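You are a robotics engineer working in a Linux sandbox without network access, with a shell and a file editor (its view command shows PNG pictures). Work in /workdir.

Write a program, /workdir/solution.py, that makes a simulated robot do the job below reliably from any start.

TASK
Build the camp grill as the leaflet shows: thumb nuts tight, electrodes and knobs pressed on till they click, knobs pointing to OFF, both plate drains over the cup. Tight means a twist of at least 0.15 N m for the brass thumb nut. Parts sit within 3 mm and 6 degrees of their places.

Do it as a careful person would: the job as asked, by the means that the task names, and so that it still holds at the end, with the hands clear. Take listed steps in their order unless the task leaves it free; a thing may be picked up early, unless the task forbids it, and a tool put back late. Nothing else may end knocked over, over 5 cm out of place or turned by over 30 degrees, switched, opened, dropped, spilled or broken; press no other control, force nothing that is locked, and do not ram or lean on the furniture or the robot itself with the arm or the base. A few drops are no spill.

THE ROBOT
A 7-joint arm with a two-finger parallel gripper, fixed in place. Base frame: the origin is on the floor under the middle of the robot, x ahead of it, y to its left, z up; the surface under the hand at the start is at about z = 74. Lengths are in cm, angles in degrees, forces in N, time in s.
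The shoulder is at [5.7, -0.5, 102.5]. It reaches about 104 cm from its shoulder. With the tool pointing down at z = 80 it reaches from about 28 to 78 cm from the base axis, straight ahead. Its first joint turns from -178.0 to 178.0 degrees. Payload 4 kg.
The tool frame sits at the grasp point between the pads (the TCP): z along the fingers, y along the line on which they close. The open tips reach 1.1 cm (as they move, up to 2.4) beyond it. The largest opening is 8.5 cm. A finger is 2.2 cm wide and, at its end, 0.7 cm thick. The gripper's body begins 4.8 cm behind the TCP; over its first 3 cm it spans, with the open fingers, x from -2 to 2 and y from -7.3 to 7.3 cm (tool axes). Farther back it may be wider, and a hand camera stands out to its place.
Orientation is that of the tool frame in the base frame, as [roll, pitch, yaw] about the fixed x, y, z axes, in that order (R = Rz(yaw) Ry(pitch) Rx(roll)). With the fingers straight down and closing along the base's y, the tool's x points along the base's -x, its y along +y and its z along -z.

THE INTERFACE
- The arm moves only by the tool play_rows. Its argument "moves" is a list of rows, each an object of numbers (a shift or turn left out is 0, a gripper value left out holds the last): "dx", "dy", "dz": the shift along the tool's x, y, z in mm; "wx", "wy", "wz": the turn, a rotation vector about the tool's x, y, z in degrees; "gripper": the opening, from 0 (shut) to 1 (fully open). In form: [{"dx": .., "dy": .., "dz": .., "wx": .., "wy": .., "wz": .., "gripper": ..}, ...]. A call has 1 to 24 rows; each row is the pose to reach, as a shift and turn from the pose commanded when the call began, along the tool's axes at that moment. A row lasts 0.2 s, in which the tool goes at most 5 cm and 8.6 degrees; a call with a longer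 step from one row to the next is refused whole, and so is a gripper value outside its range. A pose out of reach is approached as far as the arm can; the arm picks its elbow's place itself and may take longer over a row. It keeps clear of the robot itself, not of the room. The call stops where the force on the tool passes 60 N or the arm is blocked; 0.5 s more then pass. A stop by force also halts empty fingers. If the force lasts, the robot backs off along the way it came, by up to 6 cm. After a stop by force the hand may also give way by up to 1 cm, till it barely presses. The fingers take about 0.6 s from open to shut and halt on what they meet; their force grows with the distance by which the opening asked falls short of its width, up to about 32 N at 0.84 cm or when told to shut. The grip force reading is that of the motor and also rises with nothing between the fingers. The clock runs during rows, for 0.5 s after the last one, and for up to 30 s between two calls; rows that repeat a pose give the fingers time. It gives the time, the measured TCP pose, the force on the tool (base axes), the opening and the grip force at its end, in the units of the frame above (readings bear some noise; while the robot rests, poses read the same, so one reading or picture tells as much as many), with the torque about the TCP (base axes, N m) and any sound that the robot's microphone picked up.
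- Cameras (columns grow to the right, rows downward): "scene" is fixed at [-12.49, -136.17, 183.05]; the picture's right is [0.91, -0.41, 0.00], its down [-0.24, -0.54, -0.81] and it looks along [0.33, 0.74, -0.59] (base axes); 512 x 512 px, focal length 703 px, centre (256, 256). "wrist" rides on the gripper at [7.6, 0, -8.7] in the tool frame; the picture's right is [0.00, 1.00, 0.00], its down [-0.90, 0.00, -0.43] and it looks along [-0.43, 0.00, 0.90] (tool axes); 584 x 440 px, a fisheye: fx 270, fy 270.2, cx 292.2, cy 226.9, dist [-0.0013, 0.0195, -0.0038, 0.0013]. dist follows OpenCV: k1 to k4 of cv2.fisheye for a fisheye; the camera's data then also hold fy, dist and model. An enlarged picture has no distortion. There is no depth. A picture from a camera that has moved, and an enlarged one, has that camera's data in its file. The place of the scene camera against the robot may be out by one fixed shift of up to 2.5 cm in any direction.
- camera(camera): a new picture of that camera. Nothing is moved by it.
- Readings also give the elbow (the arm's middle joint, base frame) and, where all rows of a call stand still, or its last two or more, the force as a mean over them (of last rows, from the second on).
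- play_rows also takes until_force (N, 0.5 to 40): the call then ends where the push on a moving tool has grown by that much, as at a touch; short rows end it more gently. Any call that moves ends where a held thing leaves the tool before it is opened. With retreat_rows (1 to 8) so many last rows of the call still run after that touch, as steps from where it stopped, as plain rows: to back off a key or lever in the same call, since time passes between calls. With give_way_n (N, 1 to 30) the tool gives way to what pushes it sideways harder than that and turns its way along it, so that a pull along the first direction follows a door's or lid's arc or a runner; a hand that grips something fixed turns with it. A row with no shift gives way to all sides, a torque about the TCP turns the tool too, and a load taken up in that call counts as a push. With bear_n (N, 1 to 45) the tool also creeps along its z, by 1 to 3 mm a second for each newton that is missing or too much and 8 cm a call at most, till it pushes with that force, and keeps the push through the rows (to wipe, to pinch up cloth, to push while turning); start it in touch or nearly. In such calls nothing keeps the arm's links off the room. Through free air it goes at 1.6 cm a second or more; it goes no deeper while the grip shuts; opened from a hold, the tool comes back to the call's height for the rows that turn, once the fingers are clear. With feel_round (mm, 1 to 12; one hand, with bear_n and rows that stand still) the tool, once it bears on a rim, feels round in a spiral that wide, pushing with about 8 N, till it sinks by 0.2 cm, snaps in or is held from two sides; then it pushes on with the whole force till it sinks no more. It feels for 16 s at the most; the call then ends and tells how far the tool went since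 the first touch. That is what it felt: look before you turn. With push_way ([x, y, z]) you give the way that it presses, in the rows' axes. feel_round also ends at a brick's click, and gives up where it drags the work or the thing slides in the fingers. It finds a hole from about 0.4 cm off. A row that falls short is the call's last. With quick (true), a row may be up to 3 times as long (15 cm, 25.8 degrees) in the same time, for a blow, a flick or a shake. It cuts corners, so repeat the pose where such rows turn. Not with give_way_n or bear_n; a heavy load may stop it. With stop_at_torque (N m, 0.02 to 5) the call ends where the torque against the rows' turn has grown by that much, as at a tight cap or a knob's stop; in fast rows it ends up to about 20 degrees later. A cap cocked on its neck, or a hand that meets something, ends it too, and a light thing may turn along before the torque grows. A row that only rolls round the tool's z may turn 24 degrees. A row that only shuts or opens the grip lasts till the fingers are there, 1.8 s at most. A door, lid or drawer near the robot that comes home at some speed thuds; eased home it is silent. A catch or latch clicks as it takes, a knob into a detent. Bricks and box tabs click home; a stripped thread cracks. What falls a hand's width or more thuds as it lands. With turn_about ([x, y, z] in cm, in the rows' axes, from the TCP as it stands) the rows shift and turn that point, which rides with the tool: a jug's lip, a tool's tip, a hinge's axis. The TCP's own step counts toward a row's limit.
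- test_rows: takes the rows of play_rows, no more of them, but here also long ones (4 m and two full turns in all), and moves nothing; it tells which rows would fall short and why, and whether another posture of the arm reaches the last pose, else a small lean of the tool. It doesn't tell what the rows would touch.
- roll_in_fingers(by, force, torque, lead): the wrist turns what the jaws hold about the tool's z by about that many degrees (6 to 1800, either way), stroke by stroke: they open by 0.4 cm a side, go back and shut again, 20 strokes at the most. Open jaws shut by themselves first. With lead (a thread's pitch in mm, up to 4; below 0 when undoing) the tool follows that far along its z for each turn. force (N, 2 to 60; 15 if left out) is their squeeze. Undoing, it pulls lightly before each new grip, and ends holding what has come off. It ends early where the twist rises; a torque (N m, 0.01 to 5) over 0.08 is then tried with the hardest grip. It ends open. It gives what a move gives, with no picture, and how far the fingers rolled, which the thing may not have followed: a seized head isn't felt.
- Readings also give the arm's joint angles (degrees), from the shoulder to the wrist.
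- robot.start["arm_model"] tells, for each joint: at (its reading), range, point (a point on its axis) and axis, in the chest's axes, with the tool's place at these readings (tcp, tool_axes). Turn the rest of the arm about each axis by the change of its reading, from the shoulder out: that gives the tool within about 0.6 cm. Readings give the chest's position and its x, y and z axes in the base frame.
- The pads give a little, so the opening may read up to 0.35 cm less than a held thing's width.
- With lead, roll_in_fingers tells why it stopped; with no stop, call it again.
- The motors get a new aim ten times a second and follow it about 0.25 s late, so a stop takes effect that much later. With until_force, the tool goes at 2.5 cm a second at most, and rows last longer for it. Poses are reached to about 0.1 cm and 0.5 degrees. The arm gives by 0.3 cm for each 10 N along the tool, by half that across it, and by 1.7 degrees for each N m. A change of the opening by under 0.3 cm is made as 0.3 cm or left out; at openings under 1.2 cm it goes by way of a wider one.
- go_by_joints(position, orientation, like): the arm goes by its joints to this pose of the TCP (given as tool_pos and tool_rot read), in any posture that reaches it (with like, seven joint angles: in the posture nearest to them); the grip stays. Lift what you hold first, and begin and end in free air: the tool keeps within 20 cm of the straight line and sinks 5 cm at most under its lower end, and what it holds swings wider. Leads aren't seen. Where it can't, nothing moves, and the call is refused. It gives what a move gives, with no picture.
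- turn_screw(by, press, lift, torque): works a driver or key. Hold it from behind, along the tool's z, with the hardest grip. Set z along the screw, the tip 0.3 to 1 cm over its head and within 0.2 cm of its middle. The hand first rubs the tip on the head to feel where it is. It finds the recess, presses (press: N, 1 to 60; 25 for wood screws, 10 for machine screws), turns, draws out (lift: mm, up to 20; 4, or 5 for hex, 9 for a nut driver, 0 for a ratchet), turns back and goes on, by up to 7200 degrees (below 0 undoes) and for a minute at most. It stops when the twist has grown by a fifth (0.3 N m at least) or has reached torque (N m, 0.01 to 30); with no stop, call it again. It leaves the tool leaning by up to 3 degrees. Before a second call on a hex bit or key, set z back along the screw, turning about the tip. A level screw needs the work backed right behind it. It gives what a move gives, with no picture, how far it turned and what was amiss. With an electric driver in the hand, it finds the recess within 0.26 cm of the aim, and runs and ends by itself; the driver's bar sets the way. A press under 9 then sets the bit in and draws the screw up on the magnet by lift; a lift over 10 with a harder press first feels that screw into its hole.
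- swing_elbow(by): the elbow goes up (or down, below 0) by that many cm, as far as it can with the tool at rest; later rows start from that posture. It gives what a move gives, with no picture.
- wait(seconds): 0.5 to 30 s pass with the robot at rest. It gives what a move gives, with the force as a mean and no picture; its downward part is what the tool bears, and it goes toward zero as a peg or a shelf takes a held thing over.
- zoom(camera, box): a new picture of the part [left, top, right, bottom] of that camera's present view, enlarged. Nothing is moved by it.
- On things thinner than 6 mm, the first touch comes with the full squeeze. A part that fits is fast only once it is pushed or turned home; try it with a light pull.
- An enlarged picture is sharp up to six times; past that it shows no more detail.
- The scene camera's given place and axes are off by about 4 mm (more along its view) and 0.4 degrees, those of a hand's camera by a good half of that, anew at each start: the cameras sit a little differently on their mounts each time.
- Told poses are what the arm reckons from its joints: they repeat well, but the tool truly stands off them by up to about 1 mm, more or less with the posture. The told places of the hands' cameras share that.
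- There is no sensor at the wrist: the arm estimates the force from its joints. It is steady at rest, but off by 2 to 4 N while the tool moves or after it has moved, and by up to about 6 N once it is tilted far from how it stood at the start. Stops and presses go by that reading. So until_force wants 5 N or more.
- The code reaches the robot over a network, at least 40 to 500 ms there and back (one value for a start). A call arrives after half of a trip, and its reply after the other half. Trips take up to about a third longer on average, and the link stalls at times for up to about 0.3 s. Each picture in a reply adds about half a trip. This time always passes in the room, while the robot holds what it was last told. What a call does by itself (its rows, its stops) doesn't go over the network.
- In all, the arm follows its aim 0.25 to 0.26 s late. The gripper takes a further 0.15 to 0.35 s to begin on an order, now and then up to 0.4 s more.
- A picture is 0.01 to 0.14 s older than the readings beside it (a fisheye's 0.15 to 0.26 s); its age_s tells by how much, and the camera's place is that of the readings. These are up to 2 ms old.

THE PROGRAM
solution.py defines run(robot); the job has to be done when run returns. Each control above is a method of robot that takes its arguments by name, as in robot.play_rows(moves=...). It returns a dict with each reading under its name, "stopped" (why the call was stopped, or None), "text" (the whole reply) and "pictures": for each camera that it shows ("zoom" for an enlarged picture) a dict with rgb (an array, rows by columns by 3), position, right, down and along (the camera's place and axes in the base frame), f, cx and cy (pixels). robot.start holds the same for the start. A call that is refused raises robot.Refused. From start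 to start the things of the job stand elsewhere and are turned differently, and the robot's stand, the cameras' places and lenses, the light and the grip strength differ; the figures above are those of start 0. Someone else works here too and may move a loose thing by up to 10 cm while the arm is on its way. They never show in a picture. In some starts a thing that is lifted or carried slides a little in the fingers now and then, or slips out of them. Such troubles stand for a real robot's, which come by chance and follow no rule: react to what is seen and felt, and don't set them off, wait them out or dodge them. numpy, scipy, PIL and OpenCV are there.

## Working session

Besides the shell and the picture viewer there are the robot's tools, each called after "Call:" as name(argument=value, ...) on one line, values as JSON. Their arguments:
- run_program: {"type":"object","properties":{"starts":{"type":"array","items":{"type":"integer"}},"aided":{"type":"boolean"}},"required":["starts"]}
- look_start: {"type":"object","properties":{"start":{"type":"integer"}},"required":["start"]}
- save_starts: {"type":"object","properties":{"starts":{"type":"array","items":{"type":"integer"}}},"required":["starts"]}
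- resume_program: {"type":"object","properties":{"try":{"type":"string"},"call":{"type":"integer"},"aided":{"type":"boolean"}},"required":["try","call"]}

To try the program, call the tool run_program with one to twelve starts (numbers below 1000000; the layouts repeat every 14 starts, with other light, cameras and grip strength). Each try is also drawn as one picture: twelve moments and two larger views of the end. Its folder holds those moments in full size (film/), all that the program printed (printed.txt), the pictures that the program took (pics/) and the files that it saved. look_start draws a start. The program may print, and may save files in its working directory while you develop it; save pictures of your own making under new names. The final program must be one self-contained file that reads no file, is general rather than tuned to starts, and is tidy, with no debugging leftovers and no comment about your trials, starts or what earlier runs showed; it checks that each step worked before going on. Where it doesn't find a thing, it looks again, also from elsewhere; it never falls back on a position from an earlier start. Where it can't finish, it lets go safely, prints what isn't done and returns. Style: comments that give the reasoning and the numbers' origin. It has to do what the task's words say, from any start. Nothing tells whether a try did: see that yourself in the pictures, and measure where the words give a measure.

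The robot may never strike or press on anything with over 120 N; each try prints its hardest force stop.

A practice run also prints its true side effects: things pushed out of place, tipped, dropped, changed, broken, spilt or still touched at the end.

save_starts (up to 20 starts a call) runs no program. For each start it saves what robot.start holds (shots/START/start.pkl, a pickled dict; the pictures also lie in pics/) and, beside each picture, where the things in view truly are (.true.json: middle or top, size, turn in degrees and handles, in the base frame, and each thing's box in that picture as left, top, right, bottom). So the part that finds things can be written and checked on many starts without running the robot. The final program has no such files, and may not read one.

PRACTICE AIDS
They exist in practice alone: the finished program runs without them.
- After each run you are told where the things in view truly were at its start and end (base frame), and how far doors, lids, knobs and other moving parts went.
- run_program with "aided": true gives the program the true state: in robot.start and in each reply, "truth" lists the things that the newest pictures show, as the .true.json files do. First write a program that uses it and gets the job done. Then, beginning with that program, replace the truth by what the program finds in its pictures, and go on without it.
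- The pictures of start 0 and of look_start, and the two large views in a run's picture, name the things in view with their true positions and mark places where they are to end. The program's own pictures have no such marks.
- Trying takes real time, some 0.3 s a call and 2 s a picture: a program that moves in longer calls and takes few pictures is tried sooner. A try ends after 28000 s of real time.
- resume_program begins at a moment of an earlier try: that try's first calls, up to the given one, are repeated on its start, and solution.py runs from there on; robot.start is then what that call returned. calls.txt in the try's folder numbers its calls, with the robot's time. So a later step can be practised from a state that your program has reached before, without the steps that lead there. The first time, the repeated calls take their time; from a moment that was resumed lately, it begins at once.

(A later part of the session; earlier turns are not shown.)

View /workdir/pics/all_scene0.png

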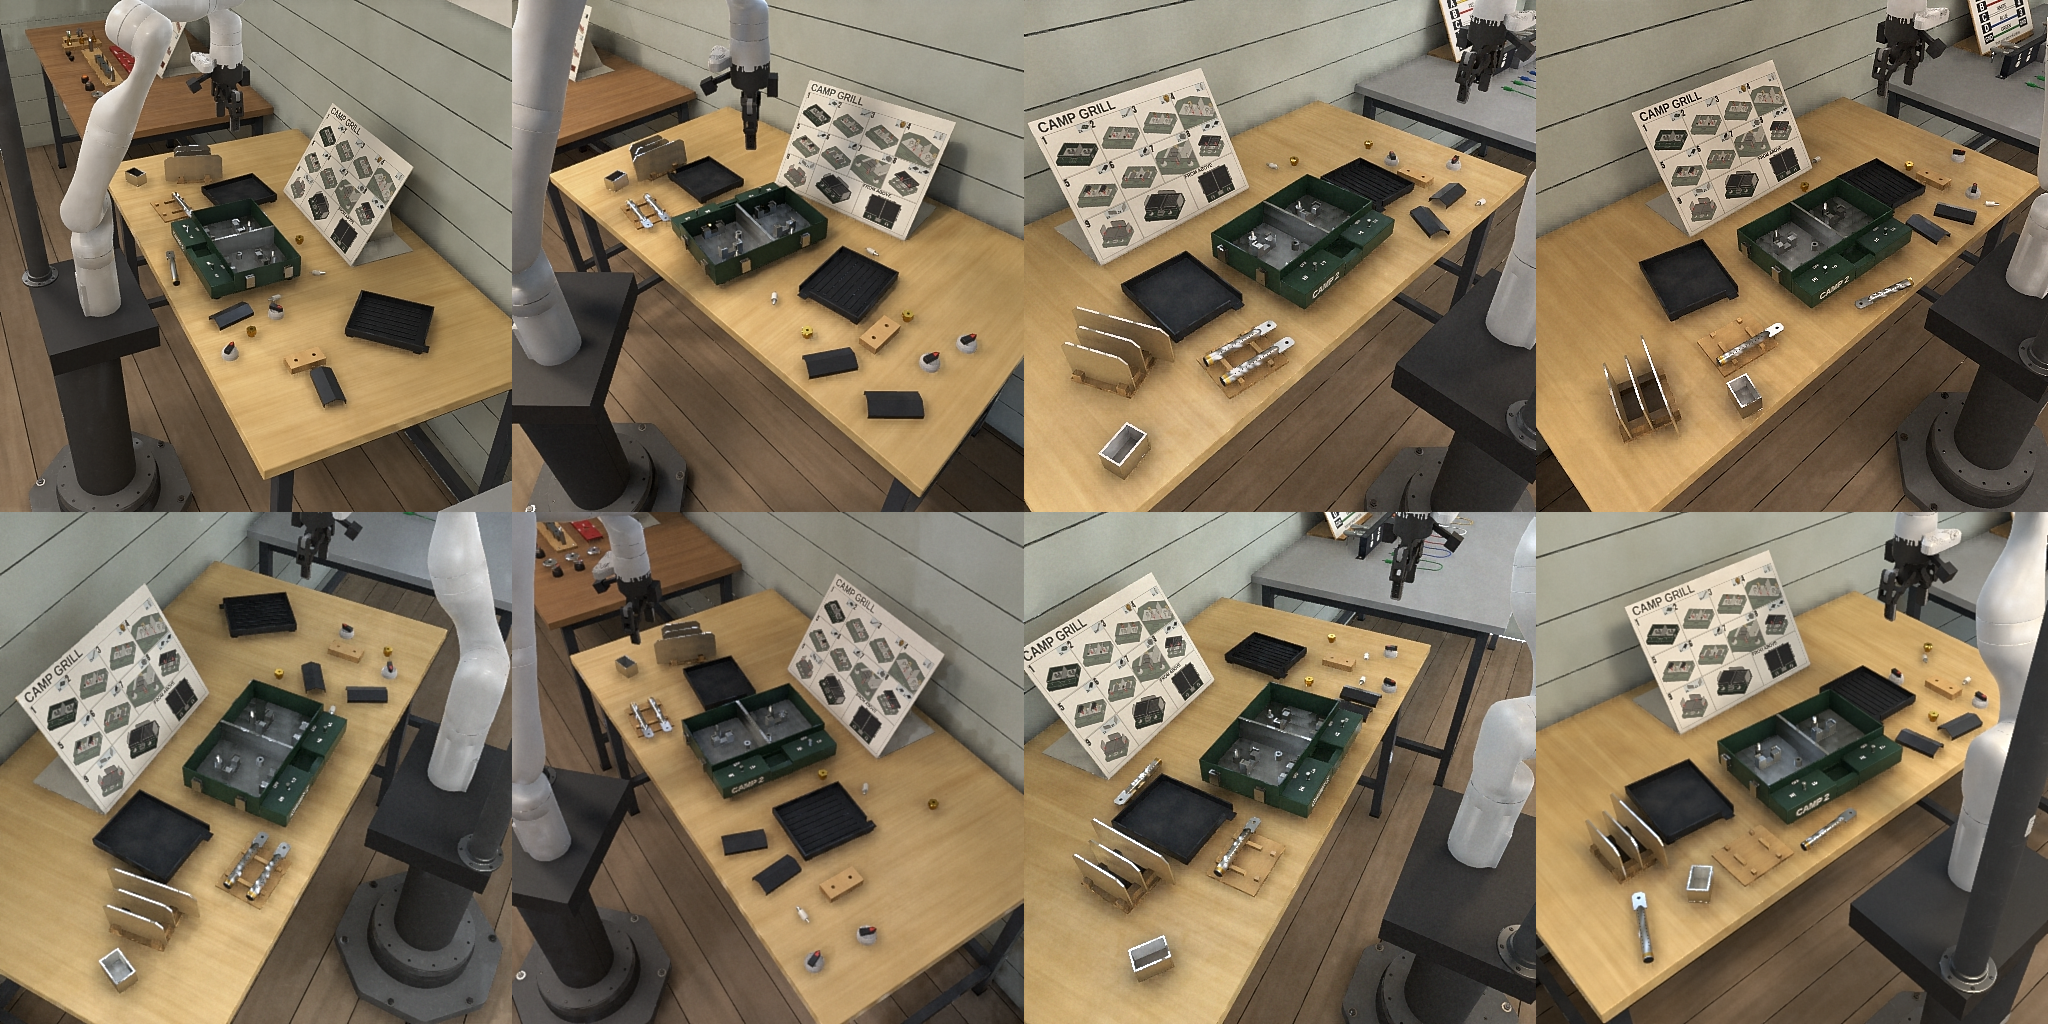

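View /workdir/pics/all_scene1.png

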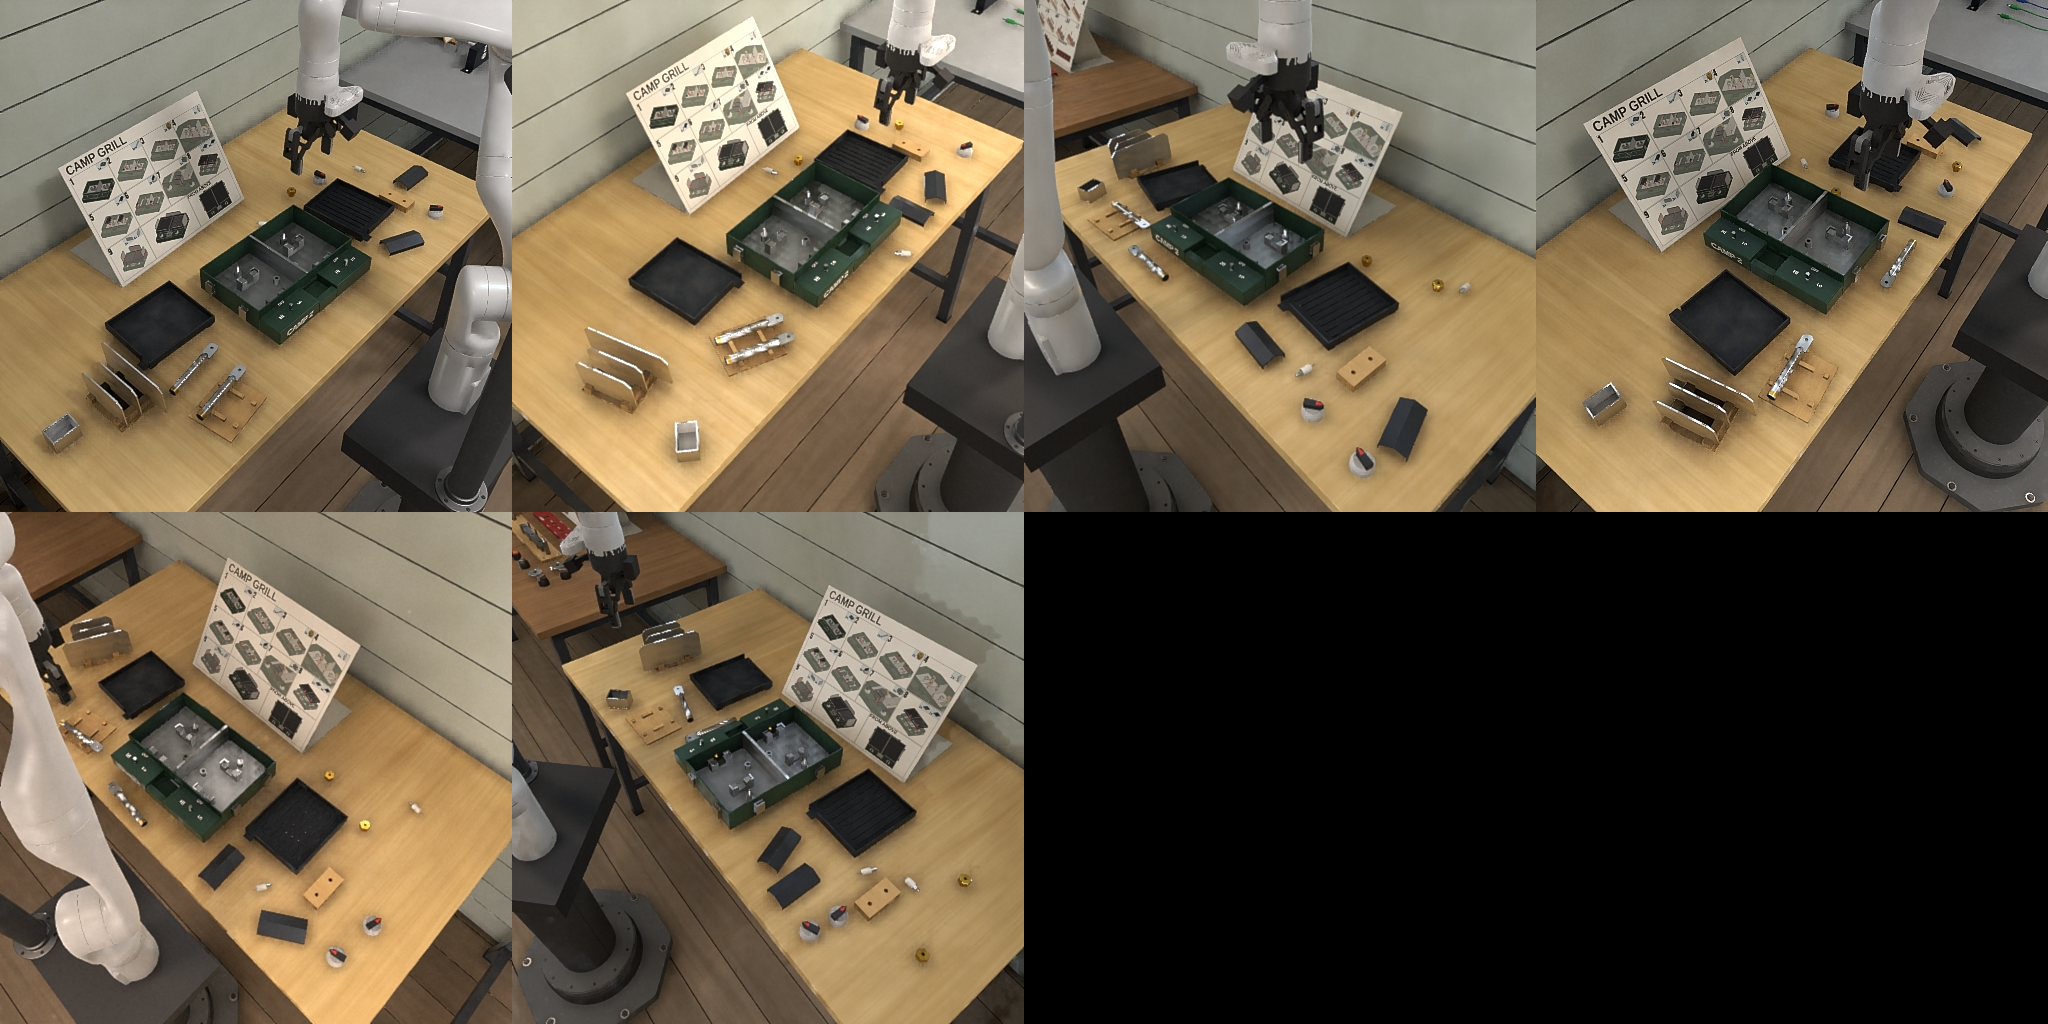

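```bash
cd /workdir && cat > base.py <<'EOF'
import numpy as np, cv2, time, os, sys
from scipy.spatial.transform import Rotation as Rot
def unit(v):
    v=np.asarray(v,float); return v/np.linalg.norm(v)
def down(yaw):
    """tool z down; tool x (camera side) points to heading yaw"""
    c,s=np.cos(np.radians(yaw)),np.sin(np.radians(yaw))
    return np.array([[c,s,0],[s,-c,0],[0,0,-1.]])
def frame(z,xhint):
    z=unit(z); x=unit(np.asarray(xhint,float)-z*np.dot(xhint,z)); return np.c_[x,np.cross(z,x),z]
class Arm:
    def __init__(s,robot):
        s.r=robot; s.take(robot.start); s.p=s.mp.copy(); s.R=s.mR.copy(); s.g=1.0
    def take(s,rep):
        s.last=rep
        s.mp=np.array(rep['tool_pos'],float); s.mR=Rot.from_euler('xyz',rep['tool_rot'],degrees=True).as_matrix()
        return rep
    def go(s,p,R=None,step=4.0,rstep=8.0,**kw):
        p=np.asarray(p,float); R=s.R if R is None else R
        while True:
            d=s.R.T@(p-s.p); w=Rot.from_matrix(s.R.T@R).as_rotvec(degrees=True)
            n=max(1,int(np.ceil(max(np.linalg.norm(d)/step,np.linalg.norm(w)/rstep))))
            k=min(n,24)
            rows=[dict(dx=d[0]*10*i/n,dy=d[1]*10*i/n,dz=d[2]*10*i/n,wx=w[0]*i/n,wy=w[1]*i/n,wz=w[2]*i/n) for i in range(1,k+1)]
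            rep=s.take(s.r.play_rows(moves=rows,**kw))
            s.p=s.p+s.R@d*k/n; s.R=s.R@Rot.from_rotvec(w*k/n,degrees=True).as_matrix()
            if rep['stopped']:
                print('STOP',rep['text']); s.p=s.mp.copy(); s.R=s.mR.copy(); return rep
            if k==n: return rep
EOF
cat > probe1.py <<'EOF'
def run(robot):
    print(os.getcwd(), os.listdir('.'), sys.version, os.cpu_count())
    print(os.path.exists('/workdir/base.py'))
    a=Arm(robot)
    print(robot.start.get('truth'))
    r=robot.zoom(camera='scene',box=[0,60,240,300]); print(r['text'],{k:(v.shape if k=='rgb' else v) for k,v in r['pictures']['zoom'].items()})
    r=a.go([48,9,108]); print(r['text']); print(r.keys(), r['pictures'].keys())
    r=robot.camera(camera='wrist'); print(r['text'])
    r=robot.zoom(camera='wrist',box=[172,20,412,260]); print(r['text'],{k:(v.shape if k=='rgb' else v) for k,v in r['pictures']['zoom'].items()})
    r=a.go([55,9,112],frame([1,0,-0.35],[0,0,1])); print(r['text'])
    r=robot.camera(camera='wrist')
    for box in ([120,0,300,140],[280,0,460,140],[120,100,300,240],[280,100,460,240]):
        robot.zoom(camera='wrist',box=box)
EOF
cat base.py probe1.py > solution.py
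```

```text
(no output)
```

Call:
run_program(starts=[2], aided=true)

```text
start 2: the program ran to its end; ended at 10 s after 10 calls; force stops 0; side effects: none; picture: runs/003_start2/film.png
truly, at the start (base frame, cm): green fire box middle [48.1, 9.2, 77.7], turned -87.0 degrees; burner tube middle [32.4, 37.8, 75.5], turned 172.0 degrees; heat tent middle [33.8, -17.6, 75.1], turned -120.0 degrees; flat cooking plate middle [53.7, 36.7, 75.3], turned -93.0 degrees; burner tube middle [37.4, 37.1, 75.5], turned 172.0 degrees; heat tent middle [36.6, -30.8, 75.1], turned -179.0 degrees; ribbed cooking plate middle [52.7, -20.1, 75.3], turned -94.0 degrees; side wind guard middle [47.5, 57.6, 78.6], turned 25.0 degrees; side wind guard middle [49.0, 54.5, 78.6], turned 25.0 degrees; back wind guard middle [50.5, 51.3, 78.6], turned 25.0 degrees; drip cup middle [34.0, 62.1, 75.8], turned 105.0 degrees; brass thumb nut middle [74.5, -16.5, 75.0], turned -91.0 degrees; spark electrode middle [77.7, -11.1, 74.6], turned 10.0 degrees; grey gas knob middle [56.5, -35.8, 75.4], turned -132.0 degrees; brass thumb nut middle [66.0, -38.3, 75.0], turned -32.0 degrees; spark electrode middle [29.4, -33.1, 74.6], turned 81.0 degrees
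truly, at the end (base frame, cm): green fire box middle [48.1, 9.2, 77.7], turned -87.0 degrees; burner tube middle [32.4, 37.8, 75.5], turned 172.0 degrees; heat tent middle [33.8, -17.6, 75.1], turned -120.0 degrees; flat cooking plate middle [53.7, 36.7, 75.3], turned -93.0 degrees; burner tube middle [37.4, 37.1, 75.5], turned 172.0 degrees; heat tent middle [36.6, -30.8, 75.1], turned -179.0 degrees; ribbed cooking plate middle [52.7, -20.1, 75.3], turned -94.0 degrees; side wind guard middle [47.5, 57.6, 78.6], turned 25.0 degrees; side wind guard middle [49.0, 54.5, 78.6], turned 25.0 degrees; back wind guard middle [50.5, 51.3, 78.6], turned 25.0 degrees; drip cup middle [34.0, 62.1, 75.8], turned 105.0 degrees; brass thumb nut middle [74.5, -16.5, 75.0], turned -91.0 degrees; spark electrode middle [77.7, -11.1, 74.6], turned 10.0 degrees; grey gas knob middle [56.5, -35.8, 75.4], turned -132.0 degrees; brass thumb nut middle [66.0, -38.3, 75.0], turned -32.0 degrees; spark electrode middle [29.4, -33.1, 74.6], turned 81.0 degrees
.5, 75.0], 'size': [2.4, 2.1, 2.0], 'yaw': -91.0, 'tilt': 0, 'foot_top_z': [74.0, 76.0]}, {'name': 'spark electrode', 'centre': [77.7, -11.1, 74.6], 'size': [1.3, 1.3, 3.3], 'yaw': 10.0, 'tilt': 90, 'foot_top_z': [74.0, 75.3]}, {'name': 'grey gas knob', 'centre': [56.5, -35.8, 75.4], 'size': [3.8, 3.8, 2.8], 'yaw': -132.0, 'tilt': 0, 'foot_top_z': [74.0, 76.8]}, {'name': 'brass thumb nut', 'centre': [66.0, -38.3, 75.0], 'size': [2.4, 2.1, 2.0], 'yaw': -32.0, 'tilt': 0, 'foot_top_z': [74.0, 76.0]}, {'name': 'spark electrode', 'centre': [29.4, -33.1, 74.6], 'size': [1.3, 1.3, 3.3], 'yaw': 81.0, 'tilt': 90, 'foot_top_z': [74.0, 75.3]}]
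2.13 times; it has an f, cx and cy of its own {'position': array([ -8.18,  77.76, 142.68]), 'right': array([-0.727 , -0.6867,  0.    ]), 'down': array([-0.43  ,  0.4553, -0.7796]), 'along': array([ 0.5353, -0.5668, -0.6263]), 'f': 1105.1, 'cx': 546.1, 'cy': 418.1, 'age_s': 0.083, 'rgb': (512, 512, 3)}
clock: 4.5
tool_pos: [48.0, 8.86, 107.93]
tool_rot: [-180.0, 0.0, 179.9]
ft_force: [-0.4, 1.6, 0.1]
ft_torque: [-0.25, 0.02, 0.12]
grip_width: 8.51
gripper_force: 0.1
joint angles: [48.5, 20.6, 53.8, 82.5, -16.6, 85.1, -175.2]
elbow: [16.71, 10.9, 141.69]
joints allow a turn about the tool's z of: [40.0, -360.0]
chest position: [-0.0, -0.01, 102.48]
chest axes: [[1.0, 0.0, 0.0], [0.0, 1.0, 0.0], [0.0, 0.0, 1.0]]
dict_keys(['stopped', 'text', 'clock', 'tool_pos', 'tool_rot', 'ft_force', 'ft_torque', 'grip_width', 'gripper_force', 'joint angles', 'elbow', "joints allow a turn about the tool's z of", 'chest position', 'chest axes', 'truth', 'pictures']) dict_keys([])
taken
1.79 times; it has an f, cx and cy of its own {'position': array([ 40.52,   8.87, 116.51]), 'right': array([-1.e-04,  1.e+00,  4.e-04]), 'down': array([ 9.018e-01, -1.000e-04,  4.322e-01]), 'along': array([ 4.322e-01,  5.000e-04, -9.018e-01]), 'f': 483.8, 'cx': 292.4, 'cy': 511.6, 'age_s': 0.185, 'rgb': (584, 584, 3)}
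clock: 8.3
tool_pos: [50.22, 8.89, 109.23]
tool_rot: [148.7, -13.4, 133.9]
ft_force: [1.9, 1.2, -1.0]
ft_torque: [0.0, 0.21, 0.09]
grip_width: 8.51
gripper_force: 0.0
joint angles: [45.4, 46.7, 109.4, 98.1, -73.2, 117.6, -175.2]
elbow: [28.79, 21.1, 130.9]
out of reach, approached as far as the arm can: row 8 (row 8: joint 6, 7 at its end (1 is at the shoulder); short by 0.3 cm and 3.0 degrees)
joints allow a turn about the tool's z of: [0.0, -360.0]
chest position: [-0.0, -0.01, 102.48]
chest axes: [[1.0, 0.0, 0.0], [0.0, 1.0, 0.0], [0.0, 0.0, 1.0]]
```

```bash
cd /workdir && ls -R runs/003_start2; head -c 600 runs/003_start2/printed.txt; echo; cat runs/003_start2/calls.txt | cut -c1-200
```

```text
runs/003_start2:
calls.txt
film
film.png
pics
printed.txt
solution.py

runs/003_start2/film:
00_0s.png
01_0s.png
02_5s.png
03_5s.png
04_5s.png
05_5s.png
06_10s.png
07_10s.png
08_10s.png
09_10s.png
10_10s.png
11_10s.png

runs/003_start2/pics:
000_scene.json
000_scene.png
000_wrist.json
000_wrist.png
001_zoom.json
001_zoom.png
003_wrist.json
003_wrist.png
004_zoom.json
004_zoom.png
007_wrist.json
007_wrist.png
008_zoom.json
008_zoom.png
009_zoom.json
009_zoom.png
010_zoom.json
010_zoom.png
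011_zoom.json
011_zoom.png
/workdir/runs/003_start2 ['.link', 'solution.py', 'printed.txt', 'pics'] 3.13.15 (main, Aug  5 2026, 12:25:43) [GCC 15.3.0] 2
True
[{'name': 'green fire box', 'centre': [48.1, 9.2, 77.7], 'size': [33.1, 25.0, 7.5], 'yaw': -87.0, 'tilt': 0, 'foot_top_z': [74.0, 81.5]}, {'name': 'burner tube', 'centre': [32.4, 37.8, 75.5], 'size': [2.2, 14.2, 1.8], 'yaw': 172.0, 'tilt': 4, 'foot_top_z': [74.5, 76.5]}, {'name': 'heat tent', 'centre': [33.8, -17.6, 75.1], 'size': [4.8, 9.7, 2.2], 'yaw': -120.0, 'tilt': 0, 'foot_top_z': [74.0, 76.1]}, {'name': 'flat cooking plate', 'centre': [53.7, 36.7, 75.3], 'si
1 0.1 s zoom
2 4.5 s play_rows
3 4.7 s camera
4 5.1 s zoom
5 8.3 s play_rows
6 8.6 s camera
7 9.0 s zoom
8 9.4 s zoom
9 9.8 s zoom
10 10.2 s zoom
```

View /workdir/runs/003_start2/pics/001_zoom.png

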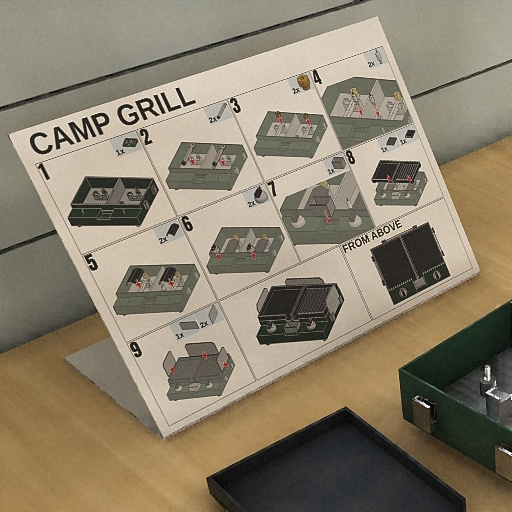

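View /workdir/runs/003_start2/pics/004_zoom.png

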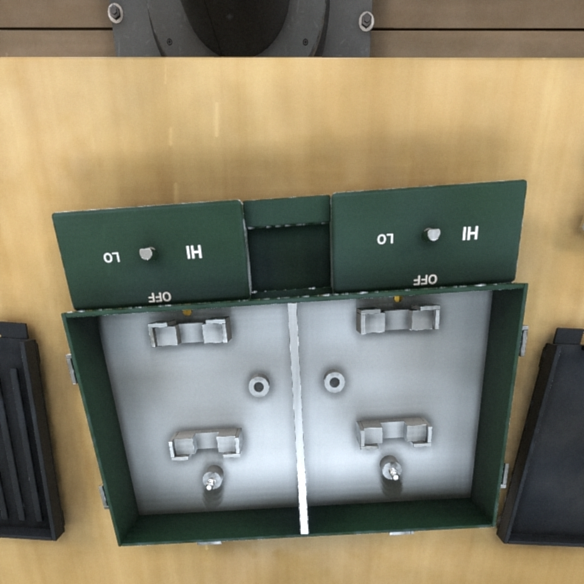

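```bash
cd /workdir && cat >> base.py <<'EOF'
class Cam:
    def __init__(s,p):
        s.rgb=p.get('rgb'); s.o=np.array(p['position'],float)
        A=np.array([p['right'],p['down'],p['along']],float)
        u,_,vt=np.linalg.svd(A); s.A=u@vt
        s.f=p['f']; s.fy=p.get('fy',p['f']); s.cx=p['cx']; s.cy=p['cy']
        s.k=np.array(p['dist']) if p.get('model')=='fisheye' else None
    def px(s,P):
        q=(np.asarray(P,float)-s.o)@s.A.T
        if s.k is None:
            return np.stack([s.cx+s.f*q[...,0]/q[...,2],s.cy+s.fy*q[...,1]/q[...,2]],-1)
        r=np.hypot(q[...,0],q[...,1])+1e-9; t=np.arctan2(r,q[...,2]); t2=t*t
        d=t*(1+t2*(s.k[0]+t2*(s.k[1]+t2*(s.k[2]+t2*s.k[3]))))
        return np.stack([s.cx+s.f*d*q[...,0]/r,s.cy+s.fy*d*q[...,1]/r],-1)
    def ray(s,uv):
        uv=np.asarray(uv,float); x=(uv[...,0]-s.cx)/s.f; y=(uv[...,1]-s.cy)/s.fy
        if s.k is None: q=np.stack([x,y,np.ones_like(x)],-1)
        else:
            d=np.hypot(x,y)+1e-9; t=d.copy()
            for _ in range(8):
                t2=t*t; t=d/(1+t2*(s.k[0]+t2*(s.k[1]+t2*(s.k[2]+t2*s.k[3]))))
            q=np.stack([np.sin(t)*x/d,np.sin(t)*y/d,np.cos(t)],-1)
        return (q/np.linalg.norm(q,axis=-1,keepdims=True))@s.A
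    def onz(s,uv,z):
        d=s.ray(uv); return s.o+d*((z-s.o[2])/d[...,2])[...,None]
def loadcam(path):
    import json
    p=json.load(open(path+'.json')); p['rgb']=cv2.imread(path+'.png')[...,::-1].copy(); return Cam(p)
CAM_T=np.array([7.6,0,-8.7]); CAM_A=np.array([[0,1,0],[-.903,0,-.429],[-.429,0,.903]])
def wrist_now(a):
    w=dict(a.r.start['pictures']['wrist']); w['position']=a.mp+a.mR@CAM_T
    w['right'],w['down'],w['along']=CAM_A@a.mR.T
    return Cam(w)
def zoom_at(a,P,half):
    c=wrist_now(a); uv=c.px(P); h=half/np.linalg.norm(np.asarray(P)-c.o)*c.f
    box=[max(0,uv[0]-h),max(0,uv[1]-h),min(584,uv[0]+h),min(440,uv[1]+h)]
    r=a.r.zoom(camera='wrist',box=[float(b) for b in box]); print(np.round(box),r['text'])
    return Cam(r['pictures']['zoom'])
EOF
cat > t.py <<'EOF'
from base import *
c=loadcam('runs/003_start2/pics/001_zoom')
A=c.onz([163,437],74.3);B=c.onz([480,275],74.3);print(A,B,np.linalg.norm(A-B))
u=unit(B-A)
for P,uv in ((A,[8,133]),(B,[377,17])):
    d=c.ray(uv); t=np.dot(P-c.o,u)/np.dot(d,u); print(c.o+t*d)
EOF
python3 t.py
```

```text
[75.20708945 43.44793254 74.3       ] [74.4086154   1.65694743 74.3       ] 41.798612388321914
[ 90.76018466  43.15076934 100.62602065]
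[ 89.62052442   1.36630306 100.84736213]
```

```bash
cd /workdir && cat > probe2.py <<'EOF'
def run(robot):
    a=Arm(robot)
    A=np.array([75.2,43.45,74.3]);B=np.array([74.4,1.66,74.3]);T=np.array([90.2,43.15,100.7])
    U=B-A; V=np.array([15.4,-.3,26.4]); n=unit(np.cross(U,V)); n=n if n[2]>0 else -n
    a.go([45,10,112],down(100)); a.go([50,20,112],down(0))
    # camera looks along -n, camera above the hand
    look=-n
    z=Rot.from_rotvec([0,-25.4,0],degrees=True).apply(look)
    R=frame(z,[0,0,1])
    for row,v in enumerate((0.74,0.46,0.17)):
        for col,u in enumerate((0.14,0.38,0.62,0.86)):
            P=A+U*u+V*v
            if col in (0,2):
                Pc=A+U*(u+0.12)+V*(v+0.1)
                p=Pc+n*27-R@CAM_T
                r=a.go(p,R); print(r['text'])
            zoom_at(a,P,5.8)
EOF
cat base.py probe2.py > solution.py
```

```text
(no output)
```

Call:
run_program(starts=[2])

```text
start 2: the program crashed; ended at 6 s after 4 calls; force stops 0; side effects: none; picture: runs/004_start2/film.png
truly, at the start (base frame, cm): green fire box middle [48.1, 9.2, 77.7], turned -87.0 degrees; burner tube middle [32.4, 37.8, 75.5], turned 172.0 degrees; heat tent middle [33.8, -17.6, 75.1], turned -120.0 degrees; flat cooking plate middle [53.7, 36.7, 75.3], turned -93.0 degrees; burner tube middle [37.4, 37.1, 75.5], turned 172.0 degrees; heat tent middle [36.6, -30.8, 75.1], turned -179.0 degrees; ribbed cooking plate middle [52.7, -20.1, 75.3], turned -94.0 degrees; side wind guard middle [47.5, 57.6, 78.6], turned 25.0 degrees; side wind guard middle [49.0, 54.5, 78.6], turned 25.0 degrees; back wind guard middle [50.5, 51.3, 78.6], turned 25.0 degrees; drip cup middle [34.0, 62.1, 75.8], turned 105.0 degrees; brass thumb nut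 middle [74.5, -16.5, 75.0], turned -91.0 degrees; spark electrode middle [77.7, -11.1, 74.6], turned 10.0 degrees; grey gas knob middle [56.5, -35.8, 75.4], turned -132.0 degrees; brass thumb nut middle [66.0, -38.3, 75.0], turned -32.0 degrees; spark electrode middle [29.4, -33.1, 74.6], turned 81.0 degrees
truly, at the end (base frame, cm): green fire box middle [48.1, 9.2, 77.7], turned -87.0 degrees; burner tube middle [32.4, 37.8, 75.5], turned 172.0 degrees; heat tent middle [33.8, -17.6, 75.1], turned -120.0 degrees; flat cooking plate middle [53.7, 36.7, 75.3], turned -93.0 degrees; burner tube middle [37.4, 37.1, 75.5], turned 172.0 degrees; heat tent middle [36.6, -30.8, 75.1], turned -179.0 degrees; ribbed cooking plate middle [52.7, -20.1, 75.3], turned -94.0 degrees; side wind guard middle [47.5, 57.6, 78.6], turned 25.0 degrees; side wind guard middle [49.0, 54.5, 78.6], turned 25.0 degrees; back wind guard middle [50.5, 51.3, 78.6], turned 25.0 degrees; drip cup middle [34.0, 62.1, 75.8], turned 105.0 degrees; brass thumb nut middle [74.5, -16.5, 75.0], turned -91.0 degrees; spark electrode middle [77.7, -11.1, 74.6], turned 10.0 degrees; grey gas knob middle [56.5, -35.8, 75.4], turned -132.0 degrees; brass thumb nut middle [66.0, -38.3, 75.0], turned -32.0 degrees; spark electrode middle [29.4, -33.1, 74.6], turned 81.0 degrees
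clock: 6.0
tool_pos: [41.0, 0.83, 108.4]
tool_rot: [179.5, -4.8, 120.0]
ft_force: [0.5, 1.9, -1.4]
ft_torque: [-0.22, 0.05, 0.01]
grip_width: 8.51
gripper_force: 0.0
joint angles: [49.3, 52.7, 122.4, 93.7, -46.8, 117.5, -175.3]
elbow: [29.2, 24.6, 127.5]
out of reach, approached as far as the arm can: row 1 (row 1: joint 6, 7 at its end (1 is at the shoulder); short by 0.8 cm and 3.0 degrees)
joints allow a turn about the tool's z of: [0.0, -360.0]
chest position: [-0.0, -0.01, 102.48]
chest axes: [[1.0, 0.0, 0.0], [0.0, 1.0, 0.0], [0.0, 0.0, 1.0]]
Traceback (most recent call last):
  File "solution.py", line 84, in run
    zoom_at(a,P,5.8)
    ~~~~~~~^^^^^^^^^
  File "solution.py", line 66, in zoom_at
    r=a.r.zoom(camera='wrist',box=[float(b) for b in box]); print(np.round(box),r['text'])
Refused: 599.3943556349827 is not a number from 0 to 584
```

```bash
cd /workdir && cat >> base.py <<'EOF'
class Kin:
    def __init__(s,start):
        m=start['arm_model']; s.at=np.array(m['at']); s.rng=np.array(m['range']); c=np.array(start['chest position']); A=np.array(start['chest axes']).T
        s.pt=np.array(m['point'])@A.T+c; s.ax=np.array(m['axis'])@A.T; s.ax/=np.linalg.norm(s.ax,axis=1)[:,None]
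        s.tcp=A@m['tcp']+c; s.R0=A@np.array(m['tool_axes']).T
    def fk(s,q):
        R=np.eye(3); t=np.zeros(3); P=[];W=[]
        Rs=Rot.from_rotvec(s.ax*np.radians(np.asarray(q)-s.at)[:,None]).as_matrix()
        for i in range(7):
            P.append(R@s.pt[i]+t); W.append(R@s.ax[i])
            t=t+R@(s.pt[i]-Rs[i]@s.pt[i]); R=R@Rs[i]
        return R@s.tcp+t,R@s.R0,np.array(P),np.array(W)
    def ik(s,p,R,q0=None):
        if q0 is None:
            az=np.degrees(np.arctan2(p[1],p[0]-6)); h=np.degrees(np.arctan2(R[1,0],R[0,0]))
            q0=[az,30,0,80,0,70,0]
            _,Rq,_,_=s.fk(q0); q0[6]=(h-np.degrees(np.arctan2(Rq[1,0],Rq[0,0]))+180)%360-180
        q=np.array(q0,float)
        for it in range(60):
            pq,Rq,P,W=s.fk(q)
            e=np.r_[p-pq,20*Rot.from_matrix(R@Rq.T).as_rotvec()]
            if np.linalg.norm(e)<0.02: break
            J=np.r_[np.cross(W,pq-P).T,20*W.T]
            dq=np.degrees(J.T@np.linalg.solve(J@J.T+1.0*np.eye(6),e))
            q=np.clip(q+dq*min(1,20/np.abs(dq).max()),s.rng[:,0]+1,s.rng[:,1]-1)
        return q,np.linalg.norm(e)
def rpy(R): return [float(x) for x in Rot.from_matrix(R).as_euler('xyz',degrees=True)]
def jgo(a,K,p,R,q0=None):
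    q,e=K.ik(np.array(p,float),R,q0); print('ik',np.round(q),e)
    r=a.take(a.r.go_by_joints(position=[float(x) for x in p],orientation=rpy(R),like=[float(x) for x in q])); a.p=np.array(p,float); a.R=R; return r
EOF
cat > t.py <<'EOF'
from base import *
import pickle
st=pickle.load(open('shots/2/start.pkl','rb'))
K=Kin(st)
np.set_printoptions(precision=2,suppress=True)
print(K.fk([0]*7))
print(K.fk([48.5, 20.6, 53.8, 82.5, -16.6, 85.1, -175.2])[:2])
for r in (20,22,25,28,40,60,70,75,78,80,82,85,90,95):
  for z in (75,90,105):
    print(r,z,*K.ik(np.array([r,0,z]),down(0)))
for r in (80,85,90,95,100):
  for t in (15,30,45):
    print(r,t,*K.ik(np.array([r,0,75.5]),frame([np.sin(np.radians(t)),0,-np.cos(np.radians(t))],[1,0,0])))
EOF
python3 t.py
```

```text
(array([  6.  ,   0.13, 206.94]), array([[-1., -0.,  0.],
       [ 0., -1., -0.],
       [ 0., -0.,  1.]]), array([[  6.  ,  -0.01,  89.64],
       [  6.  ,  -0.55, 102.48],
       [  6.  ,  -1.18, 123.52],
       [  6.  ,  -0.55, 144.56],
       [  6.  ,   0.09, 165.4 ],
       [  6.  ,   0.11, 175.99],
       [  6.  ,   0.12, 192.73]]), array([[ 0.,  0.,  1.],
       [ 0.,  1.,  0.],
       [ 0., -0., -1.],
       [ 0.,  1.,  0.],
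       [-0., -0., -1.],
       [ 0.,  1.,  0.],
       [-0.,  0., -1.]]))
(array([ 48.02,   8.89, 107.92]), array([[-1.,  0.,  0.],
       [ 0.,  1.,  0.],
       [-0.,  0., -1.]]))
20 75 [ -1.2   25.83  -0.86 144.    -2.48  -8.7    2.89] 21.565627913109736
20 90 [ -3.97 -10.4   -2.82 144.    -0.73  43.42   1.73] 3.1838054305880354
20 105 [ -1.79 -23.88  -0.68 123.03  -0.27  80.85   1.21] 0.0001644946636176014
22 75 [ -0.79  29.01  -0.44 144.    -1.46  -8.41   1.86] 17.608401003447927
22 90 [ -2.36  -6.94  -1.69 144.    -0.3   42.19   0.91] 0.8101582351083517
22 105 [ -1.7  -20.7   -0.75 121.49  -0.26  79.21   1.05] 5.7658496683009326e-05
25 75 [ -0.37  31.97   0.02 144.     0.08  -6.07   0.31] 11.553054703503753
25 90 [ -1.64  -2.39  -1.23 141.02  -0.07  41.37   0.47] 0.019642614381001792
25 105 [ -1.55 -16.08  -0.81 118.87  -0.22  77.21   0.82] 0.007358058034722306
28 75 [ -0.27  33.49   0.08 144.     1.07  -2.22  -0.73] 5.426469886387477
28 90 [ -1.48   1.69  -1.19 136.94   0.06  41.36   0.25] 0.0028951411332050095
28 105 [ -1.4  -11.6   -0.84 115.86  -0.17  75.73   0.63] 0.0014145505379450595
40 75 [ -0.4   36.89  -0.26 127.     0.58  16.11  -0.36] 0.01958600560936107
40 90 [ -0.82  15.94  -0.75 118.48   0.29  45.58  -0.1 ] 0.005233946707617387
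40 105 [ -0.79   5.08  -0.64 100.5    0.06  74.41   0.14] 0.0020509871999944826
60 75 [-0.04 50.86  0.15 86.38 -0.17 42.74  0.27] 0.012837315259753406
60 90 [-0.04 38.35  0.15 79.18 -0.1  62.47  0.21] 0.00627188299521135
60 105 [ 0.05 32.51  0.35 61.14 -0.19 86.34  0.26] 0.0003097181851365123
70 75 [ 0.15 61.92  0.62 59.36 -0.64 58.72  0.47] 0.0003326749047454488
70 90 [ 0.18 52.47  0.75 50.68 -0.61 76.85  0.42] 0.003919402994498449
70 105 [  0.12  53.05   1.26  21.84  -1.04 105.11   0.37] 0.004663535961119314
75 75 [ 0.19 69.91  0.99 40.51 -0.99 69.58  0.5 ] 0.007413564843178109
75 90 [ 0.16 63.1   1.22 27.9  -1.09 88.98  0.42] 0.01901428154935844
75 105 [ -3.18  71.76  19.83   3.   -23.26 116.    -6.15] 13.685333928075067
78 75 [ 0.13 77.38  1.34 23.07 -1.34 79.54  0.41] 0.009365526382773022
78 90 [ -0.58  77.86  11.1    3.   -11.46 108.02  -0.78] 7.143378641163507
78 105 [ -4.65  77.97  18.92   3.   -23.96 116.   -11.11] 22.287536712944142
80 75 [-0.25 88.44  7.55  3.   -7.57 94.33 -0.18] 5.199853444924897
80 90 [ -3.28  84.07  20.81   3.   -23.81 116.    -7.46] 18.867274178066424
80 105 [ -5.3   81.43  18.56   3.   -24.28 116.   -14.15] 27.324672608007187
82 75 [ -2.61  93.45  22.13   3.   -22.88 103.85  -5.32] 17.777789041310196
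82 90 [ -4.29  88.13  20.25   3.   -24.02 116.   -11.06] 24.80785311487162
82 105 [ -5.8   84.51  18.33   3.   -24.52 116.   -17.01] 31.983024753865376
85 75 [ -4.86 100.97  21.07   3.   -23.87 116.   -14.64] 33.73122062308747
85 90 [ -5.31  93.04  19.88   3.   -24.23 116.   -15.84] 32.61864313048754
85 105 [ -6.36  88.56  18.15   3.   -24.77 116.   -21.02] 38.441356220103444
90 75 [ -6.17 107.09  21.24   3.   -23.84 116.   -21.68] 45.00164213962834
90 90 [ -6.4   99.37  19.81   3.   -24.39 116.   -22.66] 43.782377621124716
90 105 [ -7.02  94.24  18.13   3.   -24.98 116.   -27.05] 48.195255006884736
95 75 [ -7.11 111.66  21.7    3.   -23.71 116.   -27.47] 54.76202480472867
95 90 [ -7.16 104.28  20.05   3.   -24.37 116.   -28.46] 53.520165926849195
95 105 [ -7.52  98.92  18.32   3.   -25.04 116.   -32.41] 57.0657077319557
80 15 [ 0.14 65.21  0.64 52.7  -0.82 47.09  0.54] 0.0013556995366451028
80 30 [-0.08 58.83  0.07 75.48 -0.43 15.68  0.49] 0.016769554159427165
80 45 [ -0.23  58.7   -0.16  90.37   0.04 -14.07   0.16] 0.000980052776791563
85 15 [ 0.15 74.79  1.1  30.14 -1.23 60.06  0.48] 0.0022677641921341565
85 30 [ 0.02 64.44  0.29 61.22 -0.7  24.32  0.6 ] 0.014741341055246302
85 45 [-0.23 62.62 -0.19 78.45 -0.19 -6.08  0.41] 0.00018482014402089724
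90 15 [ -2.11  92.74  22.56   3.   -21.95  85.25  -3.91] 16.34500270433313
90 30 [ 0.11 71.88  0.66 43.07 -1.05 35.03  0.63] 0.018941306025156576
90 45 [-0.16 67.51 -0.1  64.88 -0.46  2.59  0.61] 0.017208566747792146
95 15 [ -5.43 102.87  22.01   3.   -23.6  116.   -20.68] 46.81981024371925
95 30 [-0.06 89.04  2.03  3.   -2.12 58.42  0.17] 0.5067610043107029
95 45 [-0.04 74.03  0.18 48.01 -0.84 12.95  0.76] 0.010096847521008553
100 15 [ -6.44 107.78  22.71   3.   -23.24 116.   -26.81] 56.75878051095126
100 30 [ -3.29  97.69  24.32   3.   -21.24  73.31  -7.05] 26.702433399583654
100 45 [ 0.05 84.98  0.91 21.21 -1.38 28.8   0.59] 0.0067254396936070856
```

```bash
cd /workdir && cat > probe2.py <<'EOF'
def run(robot):
    a=Arm(robot); K=Kin(robot.start)
    A=np.array([75.2,43.45,74.3]);B=np.array([74.4,1.66,74.3]);T=np.array([90.2,43.15,100.7])
    U=B-A; V=np.array([15.4,-.3,26.4]); n=unit(np.cross(U,V)); n=n if n[2]>0 else -n
    print(jgo(a,K,[50,20,108],down(10))['text'])
    look=-n
    z=Rot.from_rotvec([0,-25.4,0],degrees=True).apply(look)
    R=frame(z,[0,0,1])
    for row,v in enumerate((0.74,0.46,0.17)):
        for col,u in enumerate((0.14,0.38,0.62,0.86)):
            P=A+U*u+V*v
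            if col in (0,2):
                Pc=A+U*(u+0.12)+V*(v+0.1)
                p=Pc+n*27-R@CAM_T
                r=a.go(p,R); print(r['text'])
            zoom_at(a,P,5.8)
EOF
cat base.py probe2.py > solution.py
```

```text
(no output)
```

Call:
run_program(starts=[2])

```text
start 2: the program ran to its end; ended at 29 s after 19 calls; force stops 0; side effects: none; picture: runs/005_start2/film.png
truly, at the start (base frame, cm): green fire box middle [48.1, 9.2, 77.7], turned -87.0 degrees; burner tube middle [32.4, 37.8, 75.5], turned 172.0 degrees; heat tent middle [33.8, -17.6, 75.1], turned -120.0 degrees; flat cooking plate middle [53.7, 36.7, 75.3], turned -93.0 degrees; burner tube middle [37.4, 37.1, 75.5], turned 172.0 degrees; heat tent middle [36.6, -30.8, 75.1], turned -179.0 degrees; ribbed cooking plate middle [52.7, -20.1, 75.3], turned -94.0 degrees; side wind guard middle [47.5, 57.6, 78.6], turned 25.0 degrees; side wind guard middle [49.0, 54.5, 78.6], turned 25.0 degrees; back wind guard middle [50.5, 51.3, 78.6], turned 25.0 degrees; drip cup middle [34.0, 62.1, 75.8], turned 105.0 degrees; brass thumb nut middle [74.5, -16.5, 75.0], turned -91.0 degrees; spark electrode middle [77.7, -11.1, 74.6], turned 10.0 degrees; grey gas knob middle [56.5, -35.8, 75.4], turned -132.0 degrees; brass thumb nut middle [66.0, -38.3, 75.0], turned -32.0 degrees; spark electrode middle [29.4, -33.1, 74.6], turned 81.0 degrees
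truly, at the end (base frame, cm): green fire box middle [48.1, 9.2, 77.7], turned -87.0 degrees; burner tube middle [32.4, 37.8, 75.5], turned 172.0 degrees; heat tent middle [33.8, -17.6, 75.1], turned -120.0 degrees; flat cooking plate middle [53.7, 36.7, 75.3], turned -93.0 degrees; burner tube middle [37.4, 37.1, 75.5], turned 172.0 degrees; heat tent middle [36.6, -30.8, 75.1], turned -179.0 degrees; ribbed cooking plate middle [52.7, -20.1, 75.3], turned -94.0 degrees; side wind guard middle [47.5, 57.6, 78.6], turned 25.0 degrees; side wind guard middle [49.0, 54.5, 78.6], turned 25.0 degrees; back wind guard middle [50.5, 51.3, 78.6], turned 25.0 degrees; drip cup middle [34.0, 62.1, 75.8], turned 105.0 degrees; brass thumb nut middle [74.5, -16.5, 75.0], turned -91.0 degrees; spark electrode middle [77.7, -11.1, 74.6], turned 10.0 degrees; grey gas knob middle [56.5, -35.8, 75.4], turned -132.0 degrees; brass thumb nut middle [66.0, -38.3, 75.0], turned -32.0 degrees; spark electrode middle [29.4, -33.1, 74.6], turned 81.0 degrees
llow a turn about the tool's z of: [320.0, -330.0]
chest position: [-0.0, -0.01, 102.48]
chest axes: [[1.0, 0.0, 0.0], [0.0, 1.0, 0.0], [0.0, 0.0, 1.0]]
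[187. 200. 301. 314.] 4.72 times; it has an f, cx and cy of its own
[286. 200. 399. 314.] 4.72 times; it has an f, cx and cy of its own
clock: 17.9
tool_pos: [68.43, 32.67, 94.47]
tool_rot: [177.9, -85.2, 1.0]
ft_force: [0.1, 3.0, 1.0]
ft_torque: [0.02, 0.12, -0.73]
grip_width: 8.51
gripper_force: 0.0
joint angles: [89.6, 94.1, 86.8, 105.3, 6.3, -15.1, -100.0]
elbow: [7.42, 41.92, 98.8]
joints allow a turn about the tool's z of: [300.0, -350.0]
chest position: [-0.0, -0.01, 102.48]
chest axes: [[1.0, 0.0, 0.0], [0.0, 1.0, 0.0], [0.0, 0.0, 1.0]]
[185. 202. 299. 315.] 4.71 times; it has an f, cx and cy of its own
[284. 202. 398. 315.] 4.71 times; it has an f, cx and cy of its own
clock: 21.5
tool_pos: [67.98, 12.72, 94.31]
tool_rot: [177.6, -85.2, 1.4]
ft_force: [0.9, 0.3, 0.9]
ft_torque: [0.17, 0.29, -0.3]
grip_width: 8.51
gripper_force: 0.0
joint angles: [72.8, 100.1, 89.2, 128.4, 1.4, -55.1, -100.1]
elbow: [19.4, 39.1, 94.5]
joints allow a turn about the tool's z of: [300.0, -310.0]
chest position: [-0.0, -0.01, 102.48]
chest axes: [[1.0, 0.0, 0.0], [0.0, 1.0, 0.0], [0.0, 0.0, 1.0]]
[186. 200. 300. 313.] 4.72 times; it has an f, cx and cy of its own
[286. 200. 399. 314.] 4.71 times; it has an f, cx and cy of its own
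clock: 25.0
tool_pos: [63.9, 32.79, 86.76]
tool_rot: [178.0, -85.2, 1.0]
ft_force: [0.4, -0.4, 0.2]
ft_torque: [0.18, 0.13, -0.18]
grip_width: 8.51
gripper_force: 0.1
joint angles: [96.5, 104.6, 82.7, 107.9, -3.5, -11.8, -101.7]
elbow: [2.51, 40.39, 91.31]
joints allow a turn about the tool's z of: [280.0, -360.0]
chest position: [-0.0, -0.01, 102.48]
chest axes: [[1.0, 0.0, 0.0], [0.0, 1.0, 0.0], [0.0, 0.0, 1.0]]
[186. 201. 299. 314.] 4.72 times; it has an f, cx and cy of its own
[285. 201. 398. 315.] 4.72 times; it has an f, cx and cy of its own
clock: 28.5
tool_pos: [63.53, 12.85, 86.78]
tool_rot: [177.7, -85.2, 1.3]
ft_force: [-0.7, -0.8, 0.8]
ft_torque: [0.07, 0.19, -0.19]
grip_width: 8.51
gripper_force: 0.0
joint angles: [80.1, 110.7, 78.5, 131.5, -12.6, -52.2, -100.4]
elbow: [13.71, 38.4, 87.0]
joints allow a turn about the tool's z of: [280.0, -300.0]
chest position: [-0.0, -0.01, 102.48]
chest axes: [[1.0, 0.0, 0.0], [0.0, 1.0, 0.0], [0.0, 0.0, 1.0]]
[187. 201. 301. 314.] 4.72 times; it has an f, cx and cy of its own
[286. 201. 399. 315.] 4.71 times; it has an f, cx and cy of its own
```

```bash
cd /workdir && cat > mont.py <<'EOF'
import sys
from PIL import Image, ImageDraw
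out,cols,size=sys.argv[1],int(sys.argv[2]),int(sys.argv[3]); fs=sys.argv[4:]
ims=[Image.open(f).convert('RGB') for f in fs]
for i,im in enumerate(ims):
    k=size/max(im.size); ims[i]=im.resize((int(im.width*k),int(im.height*k)),Image.LANCZOS)
w=max(i.width for i in ims);h=max(i.height for i in ims)
W=Image.new('RGB',(w*cols,h*((len(ims)+cols-1)//cols)))
for i,im in enumerate(ims):
    ImageDraw.Draw(im).text((2,2),fs[i].split('/')[-1][:-4],fill=(255,0,255)); W.paste(im,((i%cols)*w,(i//cols)*h))
W.save(out)
EOF
ls runs/005_start2/pics/*zoom.png; Z=($(ls runs/005_start2/pics/*zoom.png)); python3 mont.py pics/leaf1.png 3 584 ${Z[@]:0:6}; python3 mont.py pics/leaf2.png 3 584 ${Z[@]:6:6}
```

```text
runs/005_start2/pics/004_zoom.png
runs/005_start2/pics/005_zoom.png
runs/005_start2/pics/008_zoom.png
runs/005_start2/pics/009_zoom.png
runs/005_start2/pics/011_zoom.png
runs/005_start2/pics/012_zoom.png
runs/005_start2/pics/015_zoom.png
runs/005_start2/pics/016_zoom.png
runs/005_start2/pics/018_zoom.png
runs/005_start2/pics/019_zoom.png
runs/005_start2/pics/022_zoom.png
runs/005_start2/pics/023_zoom.png
```

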